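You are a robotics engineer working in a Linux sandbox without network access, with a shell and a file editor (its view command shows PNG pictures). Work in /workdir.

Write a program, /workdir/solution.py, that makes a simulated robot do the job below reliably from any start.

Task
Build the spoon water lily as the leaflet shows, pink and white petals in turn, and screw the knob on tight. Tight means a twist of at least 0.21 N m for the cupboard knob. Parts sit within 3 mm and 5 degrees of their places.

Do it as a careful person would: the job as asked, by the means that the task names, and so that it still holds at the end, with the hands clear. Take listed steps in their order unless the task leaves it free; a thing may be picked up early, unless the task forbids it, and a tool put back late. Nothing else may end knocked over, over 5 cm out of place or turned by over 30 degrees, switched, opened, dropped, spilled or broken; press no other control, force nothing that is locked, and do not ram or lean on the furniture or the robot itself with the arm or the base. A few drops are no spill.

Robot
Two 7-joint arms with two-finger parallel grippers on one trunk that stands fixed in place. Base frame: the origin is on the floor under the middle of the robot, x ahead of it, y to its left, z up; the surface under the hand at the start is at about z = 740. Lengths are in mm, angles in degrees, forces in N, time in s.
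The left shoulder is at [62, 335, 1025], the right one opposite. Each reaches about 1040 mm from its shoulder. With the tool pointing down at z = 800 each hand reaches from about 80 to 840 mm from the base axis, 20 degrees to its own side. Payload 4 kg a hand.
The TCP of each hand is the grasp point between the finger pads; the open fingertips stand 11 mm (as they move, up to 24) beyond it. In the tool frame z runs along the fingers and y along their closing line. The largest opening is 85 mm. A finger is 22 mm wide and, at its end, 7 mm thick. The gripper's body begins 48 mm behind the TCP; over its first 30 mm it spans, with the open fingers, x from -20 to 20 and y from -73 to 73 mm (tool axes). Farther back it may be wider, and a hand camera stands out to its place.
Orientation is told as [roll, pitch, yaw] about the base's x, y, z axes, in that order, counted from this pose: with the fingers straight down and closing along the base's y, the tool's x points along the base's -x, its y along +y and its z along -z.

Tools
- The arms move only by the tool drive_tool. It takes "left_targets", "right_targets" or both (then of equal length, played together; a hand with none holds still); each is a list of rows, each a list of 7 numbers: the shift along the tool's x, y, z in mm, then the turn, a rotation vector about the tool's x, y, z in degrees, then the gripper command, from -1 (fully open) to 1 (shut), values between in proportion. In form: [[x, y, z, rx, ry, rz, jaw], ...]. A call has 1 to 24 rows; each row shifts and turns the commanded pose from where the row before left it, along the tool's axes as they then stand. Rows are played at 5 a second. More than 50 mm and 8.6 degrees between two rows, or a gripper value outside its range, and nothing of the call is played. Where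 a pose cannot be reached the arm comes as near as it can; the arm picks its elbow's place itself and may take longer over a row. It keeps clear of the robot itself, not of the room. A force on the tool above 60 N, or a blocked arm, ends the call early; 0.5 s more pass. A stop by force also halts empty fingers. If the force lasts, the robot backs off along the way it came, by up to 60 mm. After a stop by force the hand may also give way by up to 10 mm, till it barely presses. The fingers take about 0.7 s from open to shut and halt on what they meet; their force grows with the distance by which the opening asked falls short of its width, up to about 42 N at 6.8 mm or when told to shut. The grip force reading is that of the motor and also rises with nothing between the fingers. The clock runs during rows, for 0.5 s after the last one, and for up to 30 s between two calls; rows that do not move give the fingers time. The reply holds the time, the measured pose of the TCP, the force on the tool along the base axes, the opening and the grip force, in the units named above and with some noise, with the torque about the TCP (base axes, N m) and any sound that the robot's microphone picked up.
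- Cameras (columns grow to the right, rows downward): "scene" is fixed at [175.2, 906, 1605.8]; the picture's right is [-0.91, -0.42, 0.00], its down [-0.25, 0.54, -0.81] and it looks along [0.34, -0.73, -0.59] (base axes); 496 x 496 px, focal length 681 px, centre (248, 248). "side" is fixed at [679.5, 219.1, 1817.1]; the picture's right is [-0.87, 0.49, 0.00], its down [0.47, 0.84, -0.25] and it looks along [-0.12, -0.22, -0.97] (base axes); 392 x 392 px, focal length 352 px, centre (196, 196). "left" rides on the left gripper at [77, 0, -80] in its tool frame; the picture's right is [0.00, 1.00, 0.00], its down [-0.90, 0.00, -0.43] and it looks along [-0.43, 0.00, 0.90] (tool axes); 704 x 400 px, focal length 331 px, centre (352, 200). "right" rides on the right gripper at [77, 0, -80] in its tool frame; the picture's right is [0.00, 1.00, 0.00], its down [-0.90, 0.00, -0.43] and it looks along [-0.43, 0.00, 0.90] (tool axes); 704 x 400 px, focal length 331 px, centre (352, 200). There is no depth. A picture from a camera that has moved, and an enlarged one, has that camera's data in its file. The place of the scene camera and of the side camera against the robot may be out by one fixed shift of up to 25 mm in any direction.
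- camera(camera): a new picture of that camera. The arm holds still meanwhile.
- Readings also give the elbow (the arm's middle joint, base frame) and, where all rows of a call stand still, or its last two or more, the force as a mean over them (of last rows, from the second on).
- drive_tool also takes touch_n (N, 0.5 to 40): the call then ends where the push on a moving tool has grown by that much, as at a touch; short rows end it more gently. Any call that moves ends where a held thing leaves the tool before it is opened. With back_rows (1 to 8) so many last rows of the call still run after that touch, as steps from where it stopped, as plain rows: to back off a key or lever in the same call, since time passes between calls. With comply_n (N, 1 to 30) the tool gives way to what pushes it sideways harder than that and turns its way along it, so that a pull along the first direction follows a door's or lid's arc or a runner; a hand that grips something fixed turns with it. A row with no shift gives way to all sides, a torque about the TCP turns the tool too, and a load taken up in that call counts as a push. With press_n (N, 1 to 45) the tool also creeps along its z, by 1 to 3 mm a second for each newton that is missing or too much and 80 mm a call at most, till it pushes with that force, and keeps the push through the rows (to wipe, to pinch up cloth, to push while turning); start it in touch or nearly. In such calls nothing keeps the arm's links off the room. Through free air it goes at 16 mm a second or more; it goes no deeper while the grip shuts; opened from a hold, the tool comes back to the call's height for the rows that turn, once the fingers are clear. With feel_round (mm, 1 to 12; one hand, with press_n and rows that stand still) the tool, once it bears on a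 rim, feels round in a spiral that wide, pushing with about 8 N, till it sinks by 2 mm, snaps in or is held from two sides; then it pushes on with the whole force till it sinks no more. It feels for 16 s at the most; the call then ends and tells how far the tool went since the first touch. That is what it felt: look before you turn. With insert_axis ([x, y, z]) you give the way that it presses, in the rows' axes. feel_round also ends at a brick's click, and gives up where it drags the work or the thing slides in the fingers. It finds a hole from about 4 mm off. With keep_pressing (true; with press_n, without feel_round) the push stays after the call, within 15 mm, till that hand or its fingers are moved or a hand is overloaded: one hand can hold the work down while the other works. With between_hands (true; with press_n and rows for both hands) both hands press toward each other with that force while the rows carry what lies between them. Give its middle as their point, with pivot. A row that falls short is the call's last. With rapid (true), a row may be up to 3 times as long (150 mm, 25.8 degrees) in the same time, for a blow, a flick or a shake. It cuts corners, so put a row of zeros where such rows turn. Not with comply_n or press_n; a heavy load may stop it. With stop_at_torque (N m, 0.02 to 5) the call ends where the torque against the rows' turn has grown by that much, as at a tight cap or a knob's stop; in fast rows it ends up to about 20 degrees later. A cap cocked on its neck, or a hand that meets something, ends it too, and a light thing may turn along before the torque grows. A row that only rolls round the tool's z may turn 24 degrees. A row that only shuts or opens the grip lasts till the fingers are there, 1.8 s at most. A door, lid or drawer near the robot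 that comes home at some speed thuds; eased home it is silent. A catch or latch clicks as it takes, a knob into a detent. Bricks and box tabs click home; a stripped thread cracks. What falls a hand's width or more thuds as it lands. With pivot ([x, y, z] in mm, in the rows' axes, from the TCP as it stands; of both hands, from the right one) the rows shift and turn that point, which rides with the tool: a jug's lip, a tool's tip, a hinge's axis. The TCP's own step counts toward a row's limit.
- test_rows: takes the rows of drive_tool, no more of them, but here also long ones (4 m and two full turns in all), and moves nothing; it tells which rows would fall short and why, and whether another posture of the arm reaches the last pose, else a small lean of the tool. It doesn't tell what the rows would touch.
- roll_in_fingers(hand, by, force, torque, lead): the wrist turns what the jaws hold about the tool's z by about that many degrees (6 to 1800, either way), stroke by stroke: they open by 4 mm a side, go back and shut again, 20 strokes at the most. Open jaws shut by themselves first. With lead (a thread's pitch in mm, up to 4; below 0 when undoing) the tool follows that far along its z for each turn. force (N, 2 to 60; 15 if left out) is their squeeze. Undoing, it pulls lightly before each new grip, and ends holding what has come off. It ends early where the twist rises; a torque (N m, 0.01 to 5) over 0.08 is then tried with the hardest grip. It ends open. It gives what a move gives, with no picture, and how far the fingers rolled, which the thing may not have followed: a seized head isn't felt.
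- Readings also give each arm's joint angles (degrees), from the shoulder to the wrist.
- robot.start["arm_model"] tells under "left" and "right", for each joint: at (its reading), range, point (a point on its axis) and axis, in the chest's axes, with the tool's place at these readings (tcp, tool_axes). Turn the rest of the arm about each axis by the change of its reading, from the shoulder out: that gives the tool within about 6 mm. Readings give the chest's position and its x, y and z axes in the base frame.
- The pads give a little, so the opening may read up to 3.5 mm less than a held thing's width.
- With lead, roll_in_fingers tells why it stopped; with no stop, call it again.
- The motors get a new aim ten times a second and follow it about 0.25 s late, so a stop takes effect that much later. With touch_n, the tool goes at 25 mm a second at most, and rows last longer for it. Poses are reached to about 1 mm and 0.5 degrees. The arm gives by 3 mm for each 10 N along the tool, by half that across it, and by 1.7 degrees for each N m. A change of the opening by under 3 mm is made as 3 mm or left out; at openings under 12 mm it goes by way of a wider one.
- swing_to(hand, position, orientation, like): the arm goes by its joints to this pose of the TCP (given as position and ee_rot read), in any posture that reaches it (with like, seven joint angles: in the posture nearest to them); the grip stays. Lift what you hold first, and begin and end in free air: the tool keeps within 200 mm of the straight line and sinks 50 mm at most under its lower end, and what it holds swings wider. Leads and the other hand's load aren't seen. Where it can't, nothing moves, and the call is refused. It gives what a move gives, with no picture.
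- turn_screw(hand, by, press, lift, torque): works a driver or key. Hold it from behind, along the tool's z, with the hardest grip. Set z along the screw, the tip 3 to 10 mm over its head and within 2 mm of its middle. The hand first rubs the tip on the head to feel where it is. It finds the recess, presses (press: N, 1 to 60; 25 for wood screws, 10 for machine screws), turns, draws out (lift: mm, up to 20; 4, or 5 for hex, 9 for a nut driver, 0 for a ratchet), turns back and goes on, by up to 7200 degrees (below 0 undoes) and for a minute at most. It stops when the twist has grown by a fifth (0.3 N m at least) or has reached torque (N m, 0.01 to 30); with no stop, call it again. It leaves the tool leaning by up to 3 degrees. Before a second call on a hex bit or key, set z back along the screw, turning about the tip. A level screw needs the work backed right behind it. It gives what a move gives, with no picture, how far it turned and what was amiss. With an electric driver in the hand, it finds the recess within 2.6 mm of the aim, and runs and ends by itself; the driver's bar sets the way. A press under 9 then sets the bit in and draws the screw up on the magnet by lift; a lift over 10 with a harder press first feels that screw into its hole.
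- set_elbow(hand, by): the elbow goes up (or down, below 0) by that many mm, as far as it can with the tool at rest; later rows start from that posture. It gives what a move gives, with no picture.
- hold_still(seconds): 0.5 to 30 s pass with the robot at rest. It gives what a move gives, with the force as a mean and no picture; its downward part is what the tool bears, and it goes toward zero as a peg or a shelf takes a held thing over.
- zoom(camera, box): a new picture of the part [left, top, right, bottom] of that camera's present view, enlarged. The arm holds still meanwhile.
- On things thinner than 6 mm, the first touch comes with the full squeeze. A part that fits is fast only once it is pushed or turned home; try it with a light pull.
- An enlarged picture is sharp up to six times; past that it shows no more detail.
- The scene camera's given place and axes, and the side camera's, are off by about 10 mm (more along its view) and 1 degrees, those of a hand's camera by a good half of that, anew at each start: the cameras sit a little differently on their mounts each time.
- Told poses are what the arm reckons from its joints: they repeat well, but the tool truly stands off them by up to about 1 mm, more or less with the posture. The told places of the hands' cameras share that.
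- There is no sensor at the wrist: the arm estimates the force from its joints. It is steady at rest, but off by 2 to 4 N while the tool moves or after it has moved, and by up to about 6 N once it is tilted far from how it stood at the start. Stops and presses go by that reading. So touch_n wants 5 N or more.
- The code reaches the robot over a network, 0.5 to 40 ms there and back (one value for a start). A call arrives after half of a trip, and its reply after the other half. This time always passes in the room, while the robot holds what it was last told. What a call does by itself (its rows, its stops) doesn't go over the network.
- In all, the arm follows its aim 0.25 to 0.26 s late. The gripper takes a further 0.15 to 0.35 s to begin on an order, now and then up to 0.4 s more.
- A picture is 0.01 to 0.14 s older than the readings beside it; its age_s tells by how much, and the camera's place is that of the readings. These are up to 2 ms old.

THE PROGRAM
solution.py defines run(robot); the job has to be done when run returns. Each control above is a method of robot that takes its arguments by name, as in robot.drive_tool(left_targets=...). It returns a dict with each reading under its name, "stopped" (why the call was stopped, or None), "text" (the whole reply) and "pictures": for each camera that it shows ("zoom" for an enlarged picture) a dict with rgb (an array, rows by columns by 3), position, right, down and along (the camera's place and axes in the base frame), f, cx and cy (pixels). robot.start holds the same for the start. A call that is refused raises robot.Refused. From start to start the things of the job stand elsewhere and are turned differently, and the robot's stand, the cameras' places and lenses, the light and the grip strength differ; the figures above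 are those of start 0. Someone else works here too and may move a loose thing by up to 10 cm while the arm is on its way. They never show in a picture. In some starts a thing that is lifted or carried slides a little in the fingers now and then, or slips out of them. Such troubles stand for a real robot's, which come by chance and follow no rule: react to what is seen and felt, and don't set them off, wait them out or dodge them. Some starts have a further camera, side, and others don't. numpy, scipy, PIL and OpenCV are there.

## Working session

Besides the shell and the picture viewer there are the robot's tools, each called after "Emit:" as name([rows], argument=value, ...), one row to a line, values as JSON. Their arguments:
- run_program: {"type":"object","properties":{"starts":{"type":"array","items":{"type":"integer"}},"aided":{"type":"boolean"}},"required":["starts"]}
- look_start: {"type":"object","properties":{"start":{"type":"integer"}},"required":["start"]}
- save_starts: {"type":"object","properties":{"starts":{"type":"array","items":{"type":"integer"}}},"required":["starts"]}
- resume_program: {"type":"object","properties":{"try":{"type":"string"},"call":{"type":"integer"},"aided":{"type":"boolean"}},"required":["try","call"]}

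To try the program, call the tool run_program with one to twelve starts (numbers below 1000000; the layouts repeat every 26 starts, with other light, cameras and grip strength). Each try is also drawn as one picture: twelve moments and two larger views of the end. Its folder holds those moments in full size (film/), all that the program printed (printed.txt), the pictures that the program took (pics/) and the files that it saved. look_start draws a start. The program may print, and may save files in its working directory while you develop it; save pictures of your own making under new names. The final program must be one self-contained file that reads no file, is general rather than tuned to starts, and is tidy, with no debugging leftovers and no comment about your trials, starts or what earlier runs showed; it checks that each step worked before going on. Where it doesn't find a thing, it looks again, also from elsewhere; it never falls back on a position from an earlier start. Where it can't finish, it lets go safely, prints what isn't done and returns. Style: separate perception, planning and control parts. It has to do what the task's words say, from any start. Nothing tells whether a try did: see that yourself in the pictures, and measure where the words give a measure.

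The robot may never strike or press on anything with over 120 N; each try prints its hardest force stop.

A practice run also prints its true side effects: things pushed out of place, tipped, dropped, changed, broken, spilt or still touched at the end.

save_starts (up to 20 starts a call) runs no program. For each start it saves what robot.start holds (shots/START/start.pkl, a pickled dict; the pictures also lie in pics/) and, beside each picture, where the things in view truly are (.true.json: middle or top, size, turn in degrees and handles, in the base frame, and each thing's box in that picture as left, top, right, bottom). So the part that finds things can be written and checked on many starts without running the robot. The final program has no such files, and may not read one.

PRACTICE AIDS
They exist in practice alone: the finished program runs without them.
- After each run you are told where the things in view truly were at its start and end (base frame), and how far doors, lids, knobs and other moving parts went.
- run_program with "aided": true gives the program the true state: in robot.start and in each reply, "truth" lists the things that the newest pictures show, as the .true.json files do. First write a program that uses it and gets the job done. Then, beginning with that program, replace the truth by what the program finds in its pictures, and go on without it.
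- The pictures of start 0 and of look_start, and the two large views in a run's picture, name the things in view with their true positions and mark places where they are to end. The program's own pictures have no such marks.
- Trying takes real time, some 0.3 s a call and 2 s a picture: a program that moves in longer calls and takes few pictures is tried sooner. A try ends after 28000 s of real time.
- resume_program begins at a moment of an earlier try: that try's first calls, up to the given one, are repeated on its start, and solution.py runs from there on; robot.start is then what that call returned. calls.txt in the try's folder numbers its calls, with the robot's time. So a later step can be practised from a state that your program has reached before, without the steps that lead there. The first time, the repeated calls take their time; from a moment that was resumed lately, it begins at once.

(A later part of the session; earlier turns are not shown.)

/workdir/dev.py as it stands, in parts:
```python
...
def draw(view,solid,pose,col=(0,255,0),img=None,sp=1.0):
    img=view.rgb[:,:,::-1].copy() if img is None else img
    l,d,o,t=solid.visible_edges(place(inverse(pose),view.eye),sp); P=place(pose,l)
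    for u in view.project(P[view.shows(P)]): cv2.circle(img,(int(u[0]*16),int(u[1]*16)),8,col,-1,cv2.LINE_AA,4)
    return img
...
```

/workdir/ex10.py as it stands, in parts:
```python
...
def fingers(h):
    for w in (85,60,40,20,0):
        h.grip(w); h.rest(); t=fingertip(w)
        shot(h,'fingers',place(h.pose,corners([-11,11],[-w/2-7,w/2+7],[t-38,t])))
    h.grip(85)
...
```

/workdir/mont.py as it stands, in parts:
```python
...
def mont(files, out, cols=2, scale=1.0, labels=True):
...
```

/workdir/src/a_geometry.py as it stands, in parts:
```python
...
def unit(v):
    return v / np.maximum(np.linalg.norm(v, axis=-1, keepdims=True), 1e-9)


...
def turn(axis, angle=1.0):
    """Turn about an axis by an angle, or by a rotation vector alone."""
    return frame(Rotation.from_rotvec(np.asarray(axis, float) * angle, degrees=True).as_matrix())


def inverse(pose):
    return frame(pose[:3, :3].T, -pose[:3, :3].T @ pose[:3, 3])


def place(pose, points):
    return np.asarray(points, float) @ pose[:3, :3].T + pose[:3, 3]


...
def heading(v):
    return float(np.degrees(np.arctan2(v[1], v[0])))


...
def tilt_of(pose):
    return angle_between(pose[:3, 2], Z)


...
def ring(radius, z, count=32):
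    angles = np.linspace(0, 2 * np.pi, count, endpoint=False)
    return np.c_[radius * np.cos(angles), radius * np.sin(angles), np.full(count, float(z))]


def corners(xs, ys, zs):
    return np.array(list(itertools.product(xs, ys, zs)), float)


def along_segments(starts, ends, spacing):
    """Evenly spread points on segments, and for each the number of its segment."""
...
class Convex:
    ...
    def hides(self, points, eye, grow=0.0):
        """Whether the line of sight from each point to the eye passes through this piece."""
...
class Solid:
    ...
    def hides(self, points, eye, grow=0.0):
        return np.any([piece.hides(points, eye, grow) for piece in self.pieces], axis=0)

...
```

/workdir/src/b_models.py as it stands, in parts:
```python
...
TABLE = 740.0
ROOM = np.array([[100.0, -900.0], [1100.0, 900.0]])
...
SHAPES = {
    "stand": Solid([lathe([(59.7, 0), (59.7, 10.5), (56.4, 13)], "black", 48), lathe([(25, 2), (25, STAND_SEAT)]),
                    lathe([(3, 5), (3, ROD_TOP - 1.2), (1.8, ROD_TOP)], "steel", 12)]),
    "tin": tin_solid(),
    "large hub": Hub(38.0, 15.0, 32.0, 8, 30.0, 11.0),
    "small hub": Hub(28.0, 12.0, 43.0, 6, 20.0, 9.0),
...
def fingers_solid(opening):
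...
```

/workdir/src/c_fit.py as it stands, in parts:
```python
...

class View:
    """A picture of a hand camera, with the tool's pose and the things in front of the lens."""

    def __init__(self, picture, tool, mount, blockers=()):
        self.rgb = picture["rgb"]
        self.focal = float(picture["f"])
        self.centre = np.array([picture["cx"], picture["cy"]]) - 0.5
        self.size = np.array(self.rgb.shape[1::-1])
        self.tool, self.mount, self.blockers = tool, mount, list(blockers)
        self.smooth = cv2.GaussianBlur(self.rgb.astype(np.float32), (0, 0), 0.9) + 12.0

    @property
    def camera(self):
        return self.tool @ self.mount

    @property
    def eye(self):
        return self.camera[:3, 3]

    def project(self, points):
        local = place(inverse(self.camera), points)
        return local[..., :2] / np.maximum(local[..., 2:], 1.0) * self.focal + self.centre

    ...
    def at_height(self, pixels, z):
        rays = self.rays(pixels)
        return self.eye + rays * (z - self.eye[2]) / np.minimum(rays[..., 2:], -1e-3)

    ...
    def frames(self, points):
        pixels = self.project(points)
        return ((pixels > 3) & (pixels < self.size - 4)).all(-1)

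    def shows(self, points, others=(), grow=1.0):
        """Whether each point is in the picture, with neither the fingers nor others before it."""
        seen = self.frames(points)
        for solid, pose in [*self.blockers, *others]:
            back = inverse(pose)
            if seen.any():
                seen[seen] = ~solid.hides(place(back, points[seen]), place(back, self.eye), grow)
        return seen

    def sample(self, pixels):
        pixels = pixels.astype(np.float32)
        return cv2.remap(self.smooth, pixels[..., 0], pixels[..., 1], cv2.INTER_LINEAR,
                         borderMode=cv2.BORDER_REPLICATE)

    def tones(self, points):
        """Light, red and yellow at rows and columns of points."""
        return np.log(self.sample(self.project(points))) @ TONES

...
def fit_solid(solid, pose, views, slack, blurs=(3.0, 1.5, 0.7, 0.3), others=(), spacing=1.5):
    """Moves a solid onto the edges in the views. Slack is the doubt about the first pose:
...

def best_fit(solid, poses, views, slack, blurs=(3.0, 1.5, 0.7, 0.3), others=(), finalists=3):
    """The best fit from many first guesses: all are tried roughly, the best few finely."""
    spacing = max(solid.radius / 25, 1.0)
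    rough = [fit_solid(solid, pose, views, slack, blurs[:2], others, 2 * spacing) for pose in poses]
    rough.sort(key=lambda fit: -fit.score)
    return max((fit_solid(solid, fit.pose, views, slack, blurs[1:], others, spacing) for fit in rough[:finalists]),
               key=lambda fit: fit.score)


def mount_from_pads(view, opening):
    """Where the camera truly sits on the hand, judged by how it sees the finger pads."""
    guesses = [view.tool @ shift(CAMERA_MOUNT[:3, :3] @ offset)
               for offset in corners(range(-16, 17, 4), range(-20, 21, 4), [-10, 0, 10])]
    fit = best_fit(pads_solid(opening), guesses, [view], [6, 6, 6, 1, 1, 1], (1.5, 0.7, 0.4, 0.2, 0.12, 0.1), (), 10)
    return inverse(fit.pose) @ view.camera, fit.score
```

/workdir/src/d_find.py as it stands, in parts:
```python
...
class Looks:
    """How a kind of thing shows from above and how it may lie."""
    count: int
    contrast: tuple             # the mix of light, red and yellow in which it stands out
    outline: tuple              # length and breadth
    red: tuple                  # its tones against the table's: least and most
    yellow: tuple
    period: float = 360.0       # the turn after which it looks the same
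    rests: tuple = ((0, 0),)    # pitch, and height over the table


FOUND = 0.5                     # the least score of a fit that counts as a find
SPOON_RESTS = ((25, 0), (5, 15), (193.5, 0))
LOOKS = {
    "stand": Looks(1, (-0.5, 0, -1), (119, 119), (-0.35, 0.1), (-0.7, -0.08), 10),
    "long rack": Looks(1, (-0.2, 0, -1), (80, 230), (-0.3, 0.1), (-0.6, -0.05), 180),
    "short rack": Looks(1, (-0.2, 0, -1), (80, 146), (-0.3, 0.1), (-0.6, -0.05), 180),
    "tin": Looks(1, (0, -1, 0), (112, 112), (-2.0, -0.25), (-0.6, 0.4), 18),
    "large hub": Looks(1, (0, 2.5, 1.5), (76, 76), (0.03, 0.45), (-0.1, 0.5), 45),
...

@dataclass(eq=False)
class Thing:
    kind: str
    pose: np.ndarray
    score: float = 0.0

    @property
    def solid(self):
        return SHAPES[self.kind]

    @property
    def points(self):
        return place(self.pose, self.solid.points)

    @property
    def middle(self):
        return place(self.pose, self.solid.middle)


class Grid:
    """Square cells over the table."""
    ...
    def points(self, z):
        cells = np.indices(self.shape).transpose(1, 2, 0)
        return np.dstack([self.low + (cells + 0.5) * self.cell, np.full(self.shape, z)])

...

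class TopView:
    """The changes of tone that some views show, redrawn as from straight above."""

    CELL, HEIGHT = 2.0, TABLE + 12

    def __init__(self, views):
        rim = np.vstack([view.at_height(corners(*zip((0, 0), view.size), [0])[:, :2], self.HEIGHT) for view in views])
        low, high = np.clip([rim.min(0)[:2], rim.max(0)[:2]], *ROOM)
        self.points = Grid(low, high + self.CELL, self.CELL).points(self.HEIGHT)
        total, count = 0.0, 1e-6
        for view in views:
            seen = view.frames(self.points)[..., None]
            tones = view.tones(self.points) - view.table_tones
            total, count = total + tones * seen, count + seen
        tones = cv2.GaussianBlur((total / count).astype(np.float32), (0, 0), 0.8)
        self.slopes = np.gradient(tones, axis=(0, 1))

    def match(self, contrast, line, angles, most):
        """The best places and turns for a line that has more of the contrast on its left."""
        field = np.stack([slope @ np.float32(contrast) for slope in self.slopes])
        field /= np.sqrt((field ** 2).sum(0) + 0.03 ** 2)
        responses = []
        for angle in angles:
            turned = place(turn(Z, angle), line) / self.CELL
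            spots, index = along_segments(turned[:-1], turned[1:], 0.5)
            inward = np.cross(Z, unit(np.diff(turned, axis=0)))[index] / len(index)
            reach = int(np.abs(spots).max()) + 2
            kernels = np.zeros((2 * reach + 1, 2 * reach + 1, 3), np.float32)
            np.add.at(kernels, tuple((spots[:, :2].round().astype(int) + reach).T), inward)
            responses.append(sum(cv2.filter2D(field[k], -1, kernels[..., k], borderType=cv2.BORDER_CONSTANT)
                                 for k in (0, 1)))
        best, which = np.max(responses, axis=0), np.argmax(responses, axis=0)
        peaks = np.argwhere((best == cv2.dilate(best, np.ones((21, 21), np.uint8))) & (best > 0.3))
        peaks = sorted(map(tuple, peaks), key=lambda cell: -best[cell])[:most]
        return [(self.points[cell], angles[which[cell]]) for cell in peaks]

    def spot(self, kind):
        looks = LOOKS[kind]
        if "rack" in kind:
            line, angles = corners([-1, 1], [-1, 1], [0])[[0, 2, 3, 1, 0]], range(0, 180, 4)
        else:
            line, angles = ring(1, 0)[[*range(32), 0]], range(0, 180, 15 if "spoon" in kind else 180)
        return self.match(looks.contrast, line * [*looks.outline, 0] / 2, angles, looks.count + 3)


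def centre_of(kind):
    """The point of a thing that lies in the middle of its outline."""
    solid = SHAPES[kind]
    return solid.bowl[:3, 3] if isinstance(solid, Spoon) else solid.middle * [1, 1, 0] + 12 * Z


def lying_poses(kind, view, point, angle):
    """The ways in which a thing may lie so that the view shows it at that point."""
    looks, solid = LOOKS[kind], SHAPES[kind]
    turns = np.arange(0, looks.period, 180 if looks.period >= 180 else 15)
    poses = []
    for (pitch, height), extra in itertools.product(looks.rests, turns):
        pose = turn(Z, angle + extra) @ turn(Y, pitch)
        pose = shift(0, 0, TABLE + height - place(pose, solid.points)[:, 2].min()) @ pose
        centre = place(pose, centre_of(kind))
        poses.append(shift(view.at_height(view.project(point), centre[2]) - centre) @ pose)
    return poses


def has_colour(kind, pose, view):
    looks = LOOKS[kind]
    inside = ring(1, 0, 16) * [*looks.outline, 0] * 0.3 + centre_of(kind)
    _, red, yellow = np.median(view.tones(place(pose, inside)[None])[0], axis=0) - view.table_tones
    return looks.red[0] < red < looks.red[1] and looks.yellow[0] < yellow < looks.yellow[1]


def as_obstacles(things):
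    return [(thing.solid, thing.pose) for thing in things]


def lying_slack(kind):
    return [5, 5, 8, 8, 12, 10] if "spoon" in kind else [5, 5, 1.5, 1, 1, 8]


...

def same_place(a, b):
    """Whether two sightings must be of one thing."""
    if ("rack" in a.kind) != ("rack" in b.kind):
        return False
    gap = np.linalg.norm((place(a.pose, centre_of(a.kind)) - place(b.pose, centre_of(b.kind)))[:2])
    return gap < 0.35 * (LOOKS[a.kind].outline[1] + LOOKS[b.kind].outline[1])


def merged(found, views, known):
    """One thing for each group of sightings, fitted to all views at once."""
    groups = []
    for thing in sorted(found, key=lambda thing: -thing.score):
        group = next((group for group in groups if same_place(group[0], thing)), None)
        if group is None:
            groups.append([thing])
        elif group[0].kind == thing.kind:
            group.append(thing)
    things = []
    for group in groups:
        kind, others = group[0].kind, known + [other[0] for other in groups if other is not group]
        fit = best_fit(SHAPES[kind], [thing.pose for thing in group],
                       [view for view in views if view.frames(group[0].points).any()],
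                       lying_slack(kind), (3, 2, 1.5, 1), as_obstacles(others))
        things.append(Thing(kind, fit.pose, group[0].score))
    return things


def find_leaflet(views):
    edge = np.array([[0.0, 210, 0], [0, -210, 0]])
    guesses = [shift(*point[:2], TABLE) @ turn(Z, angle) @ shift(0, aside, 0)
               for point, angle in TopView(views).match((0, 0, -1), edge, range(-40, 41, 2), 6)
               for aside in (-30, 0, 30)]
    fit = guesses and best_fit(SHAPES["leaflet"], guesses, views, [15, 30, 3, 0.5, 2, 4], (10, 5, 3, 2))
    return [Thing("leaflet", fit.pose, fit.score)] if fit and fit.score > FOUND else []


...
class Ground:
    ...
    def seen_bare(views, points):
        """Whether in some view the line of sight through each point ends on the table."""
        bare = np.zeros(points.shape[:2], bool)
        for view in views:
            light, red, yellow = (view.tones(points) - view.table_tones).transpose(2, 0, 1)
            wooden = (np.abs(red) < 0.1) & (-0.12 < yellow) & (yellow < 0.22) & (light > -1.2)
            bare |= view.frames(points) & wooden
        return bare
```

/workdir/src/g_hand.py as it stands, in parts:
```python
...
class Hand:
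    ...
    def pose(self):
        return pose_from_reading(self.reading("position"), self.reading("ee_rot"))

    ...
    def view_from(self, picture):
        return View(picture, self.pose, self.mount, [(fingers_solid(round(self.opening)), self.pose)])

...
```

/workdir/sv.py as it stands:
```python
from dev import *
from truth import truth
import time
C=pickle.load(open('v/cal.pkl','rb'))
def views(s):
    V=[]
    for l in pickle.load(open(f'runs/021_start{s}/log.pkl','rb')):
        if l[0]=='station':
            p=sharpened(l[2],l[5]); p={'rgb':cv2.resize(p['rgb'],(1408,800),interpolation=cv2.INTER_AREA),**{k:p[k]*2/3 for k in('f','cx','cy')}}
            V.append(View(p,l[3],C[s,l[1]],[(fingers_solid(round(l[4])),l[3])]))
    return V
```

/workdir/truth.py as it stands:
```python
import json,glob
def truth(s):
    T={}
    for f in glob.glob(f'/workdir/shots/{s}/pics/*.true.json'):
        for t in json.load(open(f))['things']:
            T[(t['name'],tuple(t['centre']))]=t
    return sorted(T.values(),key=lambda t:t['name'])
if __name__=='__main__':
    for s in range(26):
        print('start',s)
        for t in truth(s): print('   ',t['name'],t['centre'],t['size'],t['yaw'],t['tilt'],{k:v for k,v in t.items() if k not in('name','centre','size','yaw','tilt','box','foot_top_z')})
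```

```bash
cd /workdir && python - <<'E'
s=open('/workdir/src/c_fit.py').read()
a=s.index('class View:'); b=s.index('    @property\n    def camera')
s=s[:a]+'''class View:
    """A picture of a hand camera, with the tool's pose and the fingers that stand before the lens."""

    def __init__(self, picture, tool, mount, fingers=None):
        self.rgb = picture["rgb"]
        self.focal = float(picture["f"])
        self.centre = np.array([picture["cx"], picture["cy"]]) - 0.5
        self.size = np.array(self.rgb.shape[1::-1])
        self.tool, self.mount = tool, mount
        self.smooth = cv2.GaussianBlur(self.rgb.astype(np.float32), (0, 0), 0.9) + 12.0
        self.fingers = fingers

'''+s[b:]
s=s.replace('''        return ((pixels > 3) & (pixels < self.size - 4)).all(-1)
''','''        return ((pixels > 3) & (pixels < self.size - 4)).all(-1)

    @functools.cached_property
    def free_of_fingers(self):
        mask = np.ones(self.rgb.shape[:2], np.uint8)
        for piece in self.fingers.pieces:
            grown = piece.points + 2 * np.sign(piece.points - piece.middle)
            pixels = np.clip(self.project(place(self.tool, grown)), -1e5, 1e5).astype(np.int32)
            cv2.fillConvexPoly(mask, cv2.convexHull(pixels), 0)
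        return mask

    def overlooks(self, points):
        """A quick test whether points far below the fingers are in the picture."""
        columns, rows = np.moveaxis(np.clip(self.project(points), 0, self.size - 1).astype(int), -1, 0)
        return self.frames(points) & (self.free_of_fingers[rows, columns] > 0)
''',1)
s=s.replace("for solid, pose in [*self.blockers, *others]:","for solid, pose in [*([(self.fingers, self.tool)] if self.fingers else []), *others]:")
a=s.index('def best_fit'); b=s.index('def mount_from_pads')
s=s[:a]+'''def best_fit(solid, poses, views, slack, blurs=(3.0, 1.5, 0.7, 0.3), others=(), finalists=3, doubt=lambda pose: 0):
    """The best fit from many first guesses: all are tried roughly, the best few finely."""
    def merit(fit):
        return fit.score - doubt(fit.pose)

    spacing = max(solid.radius / 25, 1.0)
    rough = [fit_solid(solid, pose, views, slack, blurs[:2], others, 2 * spacing) for pose in poses]
    return max((fit_solid(solid, fit.pose, views, slack, blurs[1:], others, spacing)
                for fit in sorted(rough, key=merit)[-finalists:]), key=merit)


'''+s[b:]
open('/workdir/src/c_fit.py','w').write(s)
s=open('/workdir/src/g_hand.py').read()
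s=s.replace("[(fingers_solid(round(self.opening)), self.pose)])","fingers_solid(round(self.opening)))")
open('/workdir/src/g_hand.py','w').write(s)
s=open('/workdir/sv.py').read()
s=s.replace("[(fingers_solid(round(l[4])),l[3])]","fingers_solid(round(l[4]))")
open('/workdir/sv.py','w').write(s)

s=open('/workdir/src/d_find.py').read()
a=s.index('class TopView'); b=s.index('def centre_of')
s=s[:a]+'''class TopView:
    """The tones that some views show, redrawn as from straight above."""

    CELL, HEIGHT = 2.0, TABLE + 12

    def __init__(self, views):
        rim = np.vstack([view.at_height(corners(*zip((0, 0), view.size), [0])[:, :2], self.HEIGHT) for view in views])
        low, high = np.clip([rim.min(0)[:2], rim.max(0)[:2]], *ROOM)
        self.points = Grid(low, high + 4 * self.CELL, self.CELL).points(self.HEIGHT)
        total, count = 0.0, 0
        for view in views:
            seen = view.overlooks(self.points)
            total, count = total + (view.tones(self.points) - view.table_tones) * seen[..., None], count + seen
        self.tones = (total / np.maximum(count, 1)[..., None]).astype(np.float32)
        self.seen = cv2.erode((count > 0).astype(np.uint8), np.ones((5, 5), np.uint8))

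    def match(self, contrast, line, angles, blur):
        """The best places and turns for a line that has more of the contrast on its left."""
        blur /= self.CELL
        slopes = np.stack(np.gradient(cv2.GaussianBlur(self.tones @ np.float32(contrast), (0, 0), blur)))
        slopes *= self.seen / np.sqrt((slopes ** 2).sum(0) + (0.035 / blur) ** 2)
        responses = []
        for angle in angles:
            turned = place(turn(Z, angle), line) / self.CELL
            spots, index = along_segments(turned[:-1], turned[1:], 0.5)
            inward = np.cross(Z, unit(np.diff(turned, axis=0)))[index] / len(index)
            reach = int(np.abs(spots).max()) + 2
            kernels = np.zeros((2 * reach + 1, 2 * reach + 1, 3), np.float32)
            np.add.at(kernels, tuple((spots[:, :2].round().astype(int) + reach).T), inward)
            responses.append(sum(cv2.filter2D(slopes[k], -1, kernels[..., k], borderType=cv2.BORDER_CONSTANT)
                                 for k in (0, 1)))
        best, which = np.max(responses, axis=0), np.argmax(responses, axis=0)
        peaks = np.argwhere((best == cv2.dilate(best, np.ones((21, 21), np.uint8))) & (best > 0.4))
        peaks = sorted(map(tuple, peaks), key=lambda cell: -best[cell])
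        return [(self.points[cell], angles[which[cell]]) for cell in peaks]

    def spot(self, kind):
        looks = LOOKS[kind]
        if "rack" in kind:
            line, angles = corners([-1, 1], [-1, 1], [0])[[0, 2, 3, 1, 0]], range(0, 180, 5)
        else:
            line, angles = ring(1, 0)[[*range(32), 0]], range(0, 180, 15 if "spoon" in kind else 180)
        return self.match(looks.contrast, line * [*looks.outline, 0] / 2, angles, min(looks.outline) / 18)


'''+s[b:]
a=s.index('def lying_slack'); b=s.index('def same_place')
s=s[:a]+'''def height_over_table(kind, pose):
    return place(pose, SHAPES[kind].points)[:, 2].min() - TABLE


def fit_lying(kind, guesses, views, blurs, others):
    """The likeliest way in which a loose thing lies: not in the table, and rather upright than not."""
    def doubt(pose):
        return 0.005 * max(-3 - height_over_table(kind, pose), 0) + 0.04 * (tilt_of(pose) > 90)

    slack = [4, 4, 4, 5, 6, 8] if "spoon" in kind else [5, 5, 1.5, 1, 1, 8]
    fit = best_fit(SHAPES[kind], guesses, views, slack, blurs, as_obstacles(others), doubt=doubt)
    return Thing(kind, fit.pose, fit.score)


def stands_in_line(thing, point, view):
    back = inverse(thing.pose)
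    return thing.solid.hides(place(back, [point - 30 * unit(view.eye - point)]), place(back, view.eye))[0]


def sightings(view, kinds, known):
    """Loose things of these kinds in a view, other than the known things."""
    top, found = TopView([view]), []
    for kind in kinds:
        covers = [thing for thing in known if "rack" not in thing.kind or "rack" in kind]
        spots = ((point, angle) for point, angle in top.spot(kind)
                 if not any(stands_in_line(thing, point, view) for thing in covers))
        guesses = (lying_poses(kind, view, *spot) for spot in spots)
        likely = (poses for poses in guesses if has_colour(kind, poses[0], view))
        found += [fit_lying(kind, poses, [view], (3, 1.5, 0.8, 0.5), covers)
                  for poses in itertools.islice(likely, LOOKS[kind].count + 1)]
    return [(thing, view) for thing in found if thing.score > FOUND]


'''+s[b:]
a=s.index('def merged'); b=s.index('def find_leaflet')
s=s[:a]+'''def merged(found, views, known):
    """The best sightings, as many of each kind as are still missing, fitted to all views at once."""
    chosen = []
    for thing, view in sorted(found, key=lambda sighting: -sighting[0].score):
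        have = known + [other for other, _ in chosen]
        if (sum(other.kind == thing.kind for other in have) < LOOKS[thing.kind].count
                and not any(same_place(thing, other) for other, _ in chosen)):
            chosen.append((thing, view))
    things = []
    for thing, view in chosen:
        guesses = lying_poses(thing.kind, view, place(thing.pose, centre_of(thing.kind)), heading(thing.pose[:, 0]))
        fitted = fit_lying(thing.kind, guesses + [thing.pose], [view for view in views if view.frames(thing.points).any()],
                           (4, 2, 1.5, 1), known + [other for other, _ in chosen if other is not thing])
        things.append(Thing(thing.kind, fitted.pose, thing.score))
    return things


'''+s[b:]
s=s.replace("range(-40, 41, 2), 6)","range(-40, 41, 2), 3)[:8]")
s=s.replace("bare |= view.frames(points) & wooden","bare |= view.overlooks(points) & wooden")
open('/workdir/src/d_find.py','w').write(s)
E
python s8.py
```

```text
0 {'teaspoon': 5} low [('teaspoon', 0.62, array([ 870., -414.,  741.]))]
     teaspoon [ 768. -370.  742.] 30 teaspoon [-38.22 -52.56  18.19 -27.93]
   mean [-2.47 -2.86  2.05 -1.49] sd [ 9.28 12.87  4.3   6.94]
   22.2s 23.5s
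2 {} low []
   mean [ 0.13 -0.12  0.88  0.08] sd [0.87 0.53 0.98 1.05]
   24.4s 25.7s
4 {} low []
     soup spoon [402. -43. 743.] 23 white spoon [ 0.28 -0.06  5.48 -0.48]
   mean [0.81 0.82 0.95 0.21] sd [1.18 0.65 1.58 1.02]
   24.0s 25.3s
9 {} low []
   mean [-0.34  0.19  1.12 -0.48] sd [0.71 0.49 0.78 1.1 ]
   22.8s 23.9s
11 {'short rack': 0} low []
   mean [ 0.58 -0.08  0.81 -0.23] sd [0.77 0.66 1.21 0.9 ]
   22.6s 23.7s
21 {} low []
   mean [-0.44  0.09  0.48 -0.42] sd [0.62 0.76 1.12 1.46]
   22.7s 24.0s
```

```bash
cd /workdir && cat > s9.py <<'E'
from s8 import *
ims=[]
for s,k,c in((11,'short rack',[740,-210]),(0,'teaspoon',[775,-368])):
    V=views(s)
    for i in(1,2,3):
        v=V[i]
        for p,a in TopView([v]).spot(k):
            if np.linalg.norm(p[:2]-c)>45: continue
            G=lying_poses(k,v,p,a); f=fit_lying(k,G,[v],(3,1.5,.8,.5),[]); print(s,i,p,a,has_colour(k,G[0],v),round(f.score,2),np.median(v.tones(p+ring(10,0)[None])[0],0)-v.table_tones)
            u=v.project(p).astype(int); ims.append(cv2.resize(draw(v,f.solid,f.pose)[max(u[1]-160,0):u[1]+160,max(u[0]-160,0):u[0]+160],None,fx=1.4,fy=1.4))
mont(ims,'v/a.png',3,1)
E
python s9.py
```

```text
11 2 [ 728.36 -168.75  752.  ] 0 True 0.35 [-0.48 -0.02 -0.53]
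11 2 [ 766.36 -220.75  752.  ] 70 True 0.19 [-0.41 -0.06 -0.21]
11 2 [ 716.36 -204.75  752.  ] 90 True 0.31 [-0.4  -0.07 -0.24]
11 3 [ 727.58 -169.43  752.  ] 175 True 0.27 [-0.6  -0.05 -0.21]
0 2 [ 780.24 -366.64  752.  ] 30 True 0.46 [-0.98  0.23 -0.6 ]
```

View /workdir/v/a.png

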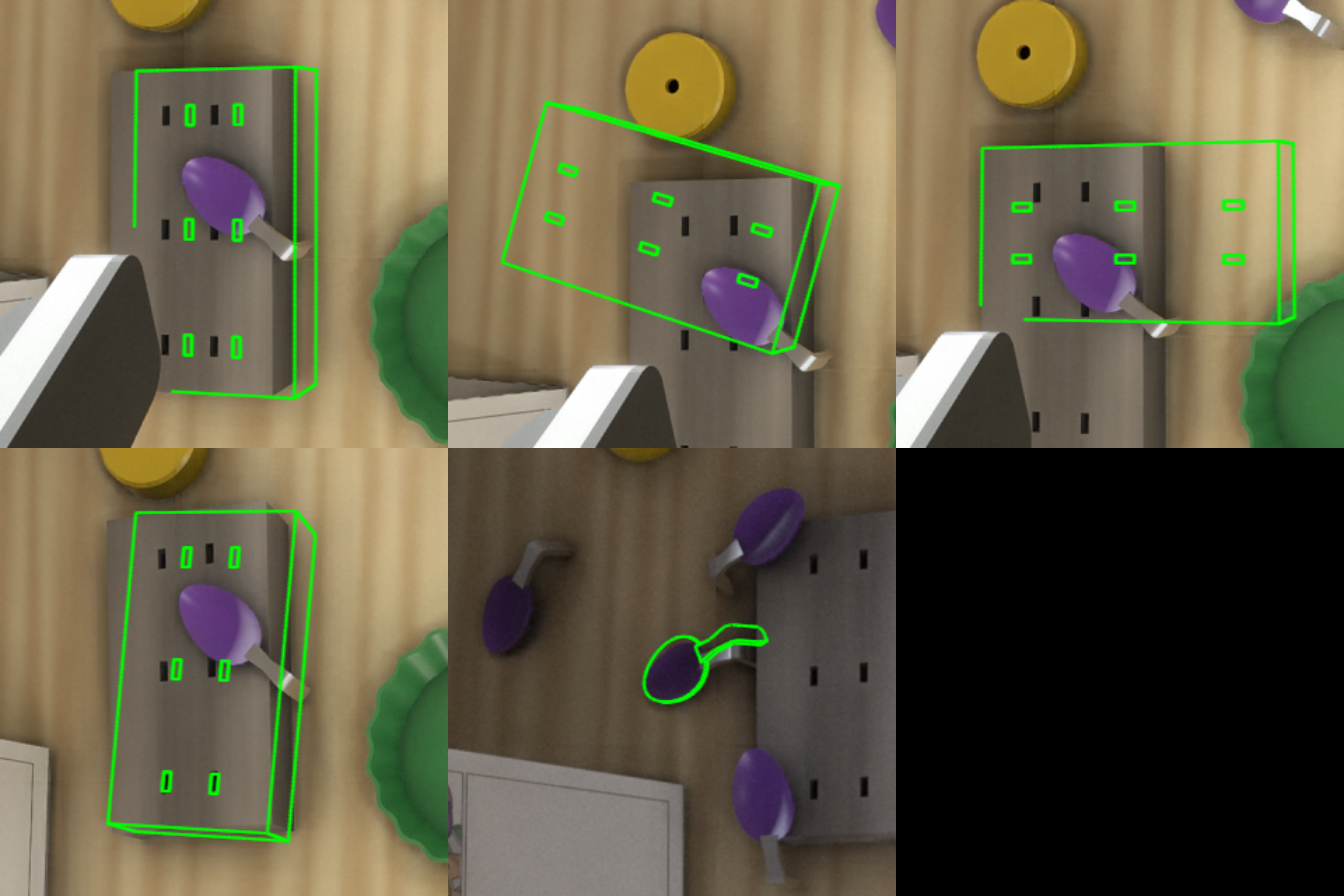

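```bash
cd /workdir && python - <<'E'
s=open('/workdir/src/d_find.py').read()
s=s.replace('''    turns = np.arange(0, looks.period, 180 if looks.period >= 180 else 15)
    poses = []
    for (pitch, height), extra in itertools.product(looks.rests, turns):
        pose = turn(Z, angle + extra) @ turn(Y, pitch)
''','''    poses = []
    for (pitch, height), extra in itertools.product(looks.rests, looks.turns):
        pose = turn(Z, angle + extra) @ turn(Y, pitch)
''')
s=s.replace("    period: float = 360.0       # the turn after which it looks the same\n","    turns: tuple = (0,)         # the turns against its outline that are worth a try\n")
a=s.index('SPOON_RESTS = ('); b=s.index('@dataclass(eq=False)\nclass Thing')
s=s[:a]+'''SPOON_WAYS = (0, -20, 20, 180, 160, 200), ((25, 0), (5, 15), (193.5, 0))
LOOKS = {
    "stand": Looks(1, (-0.5, 0, -1), (119, 119), (-0.35, 0.1), (-0.7, -0.08)),
    "long rack": Looks(1, (-0.2, 0, -1), (80, 230), (-0.3, 0.1), (-0.6, -0.05), (0, -4, 4)),
    "short rack": Looks(1, (-0.2, 0, -1), (80, 146), (-0.3, 0.1), (-0.6, -0.05), (0, -4, 4)),
    "tin": Looks(1, (0, -1, 0), (112, 112), (-2.0, -0.25), (-0.6, 0.4), (0, 6, 12)),
    "large hub": Looks(1, (0, 2.5, 1.5), (76, 76), (0.03, 0.45), (-0.1, 0.5), (0, 11, 22, 34)),
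    "small hub": Looks(1, (0, 2.5, 1.5), (56, 56), (0.03, 0.45), (-0.1, 0.5), (0, 15, 30, 45)),
    "disc": Looks(1, (0, 0, 1), (52, 52), (-0.2, 0.25), (0.15, 3.0)),
    "knob": Looks(1, (0, 0.8, 0.6), (32, 32), (0.1, 1.5), (0.1, 3.0), (0, 15, 30)),
    "pink spoon": Looks(4, (0, 1.3, -0.7), (55, 38), (0.12, 1.0), (-0.6, -0.05), *SPOON_WAYS),
    "white spoon": Looks(4, (0.5, 0, -1.6), (55, 38), (-0.25, 0.06), (-0.6, -0.05), *SPOON_WAYS),
    "teaspoon": Looks(6, (0, 0.4, -0.8), (41, 28), (0.0, 0.9), (-1.8, -0.35), *SPOON_WAYS),
}


'''+s[b:]
s=s.replace('''    slack = [4, 4, 4, 5, 6, 8] if "spoon" in kind else [5, 5, 1.5, 1, 1, 8]
''','''    slack = [4, 4, 4, 5, 6, 8] if "spoon" in kind else [8, 8, 1.5, 1, 1, 8]
    blurs = (SHAPES[kind].radius / 11, *blurs)
''')
s=s.replace("(3, 1.5, 0.8, 0.5), covers)","(2, 1.2, 0.8, 0.5), covers)").replace("(4, 2, 1.5, 1), known","(2.5, 1.5, 1), known")
open('/workdir/src/d_find.py','w').write(s)
E
python s8.py
```

```text
0 {} low []
   mean [-0.03  0.47  0.94  0.17] sd [0.98 0.91 1.08 1.26]
   35.6s 37.0s
2 {} low []
   mean [ 0.14 -0.12  0.86  0.08] sd [0.86 0.53 0.97 1.05]
   34.6s 35.9s
4 {} low []
     soup spoon [402. -43. 743.] 23 white spoon [ 0.24 -0.08  5.35 -0.53]
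   mean [0.79 0.81 0.96 0.22] sd [1.18 0.65 1.53 1.04]
   33.4s 34.5s
9 {} low []
   mean [-0.37  0.19  1.16 -0.53] sd [0.75 0.5  0.82 1.15]
   32.1s 33.3s
11 {} low []
   mean [ 0.58 -0.12  0.83 -0.34] sd [0.75 0.66 1.2  0.92]
   32.0s 33.2s
21 {} low []
   mean [-0.46  0.06  0.47 -0.39] sd [0.62 0.77 1.12 1.46]
   31.2s 32.4s
```

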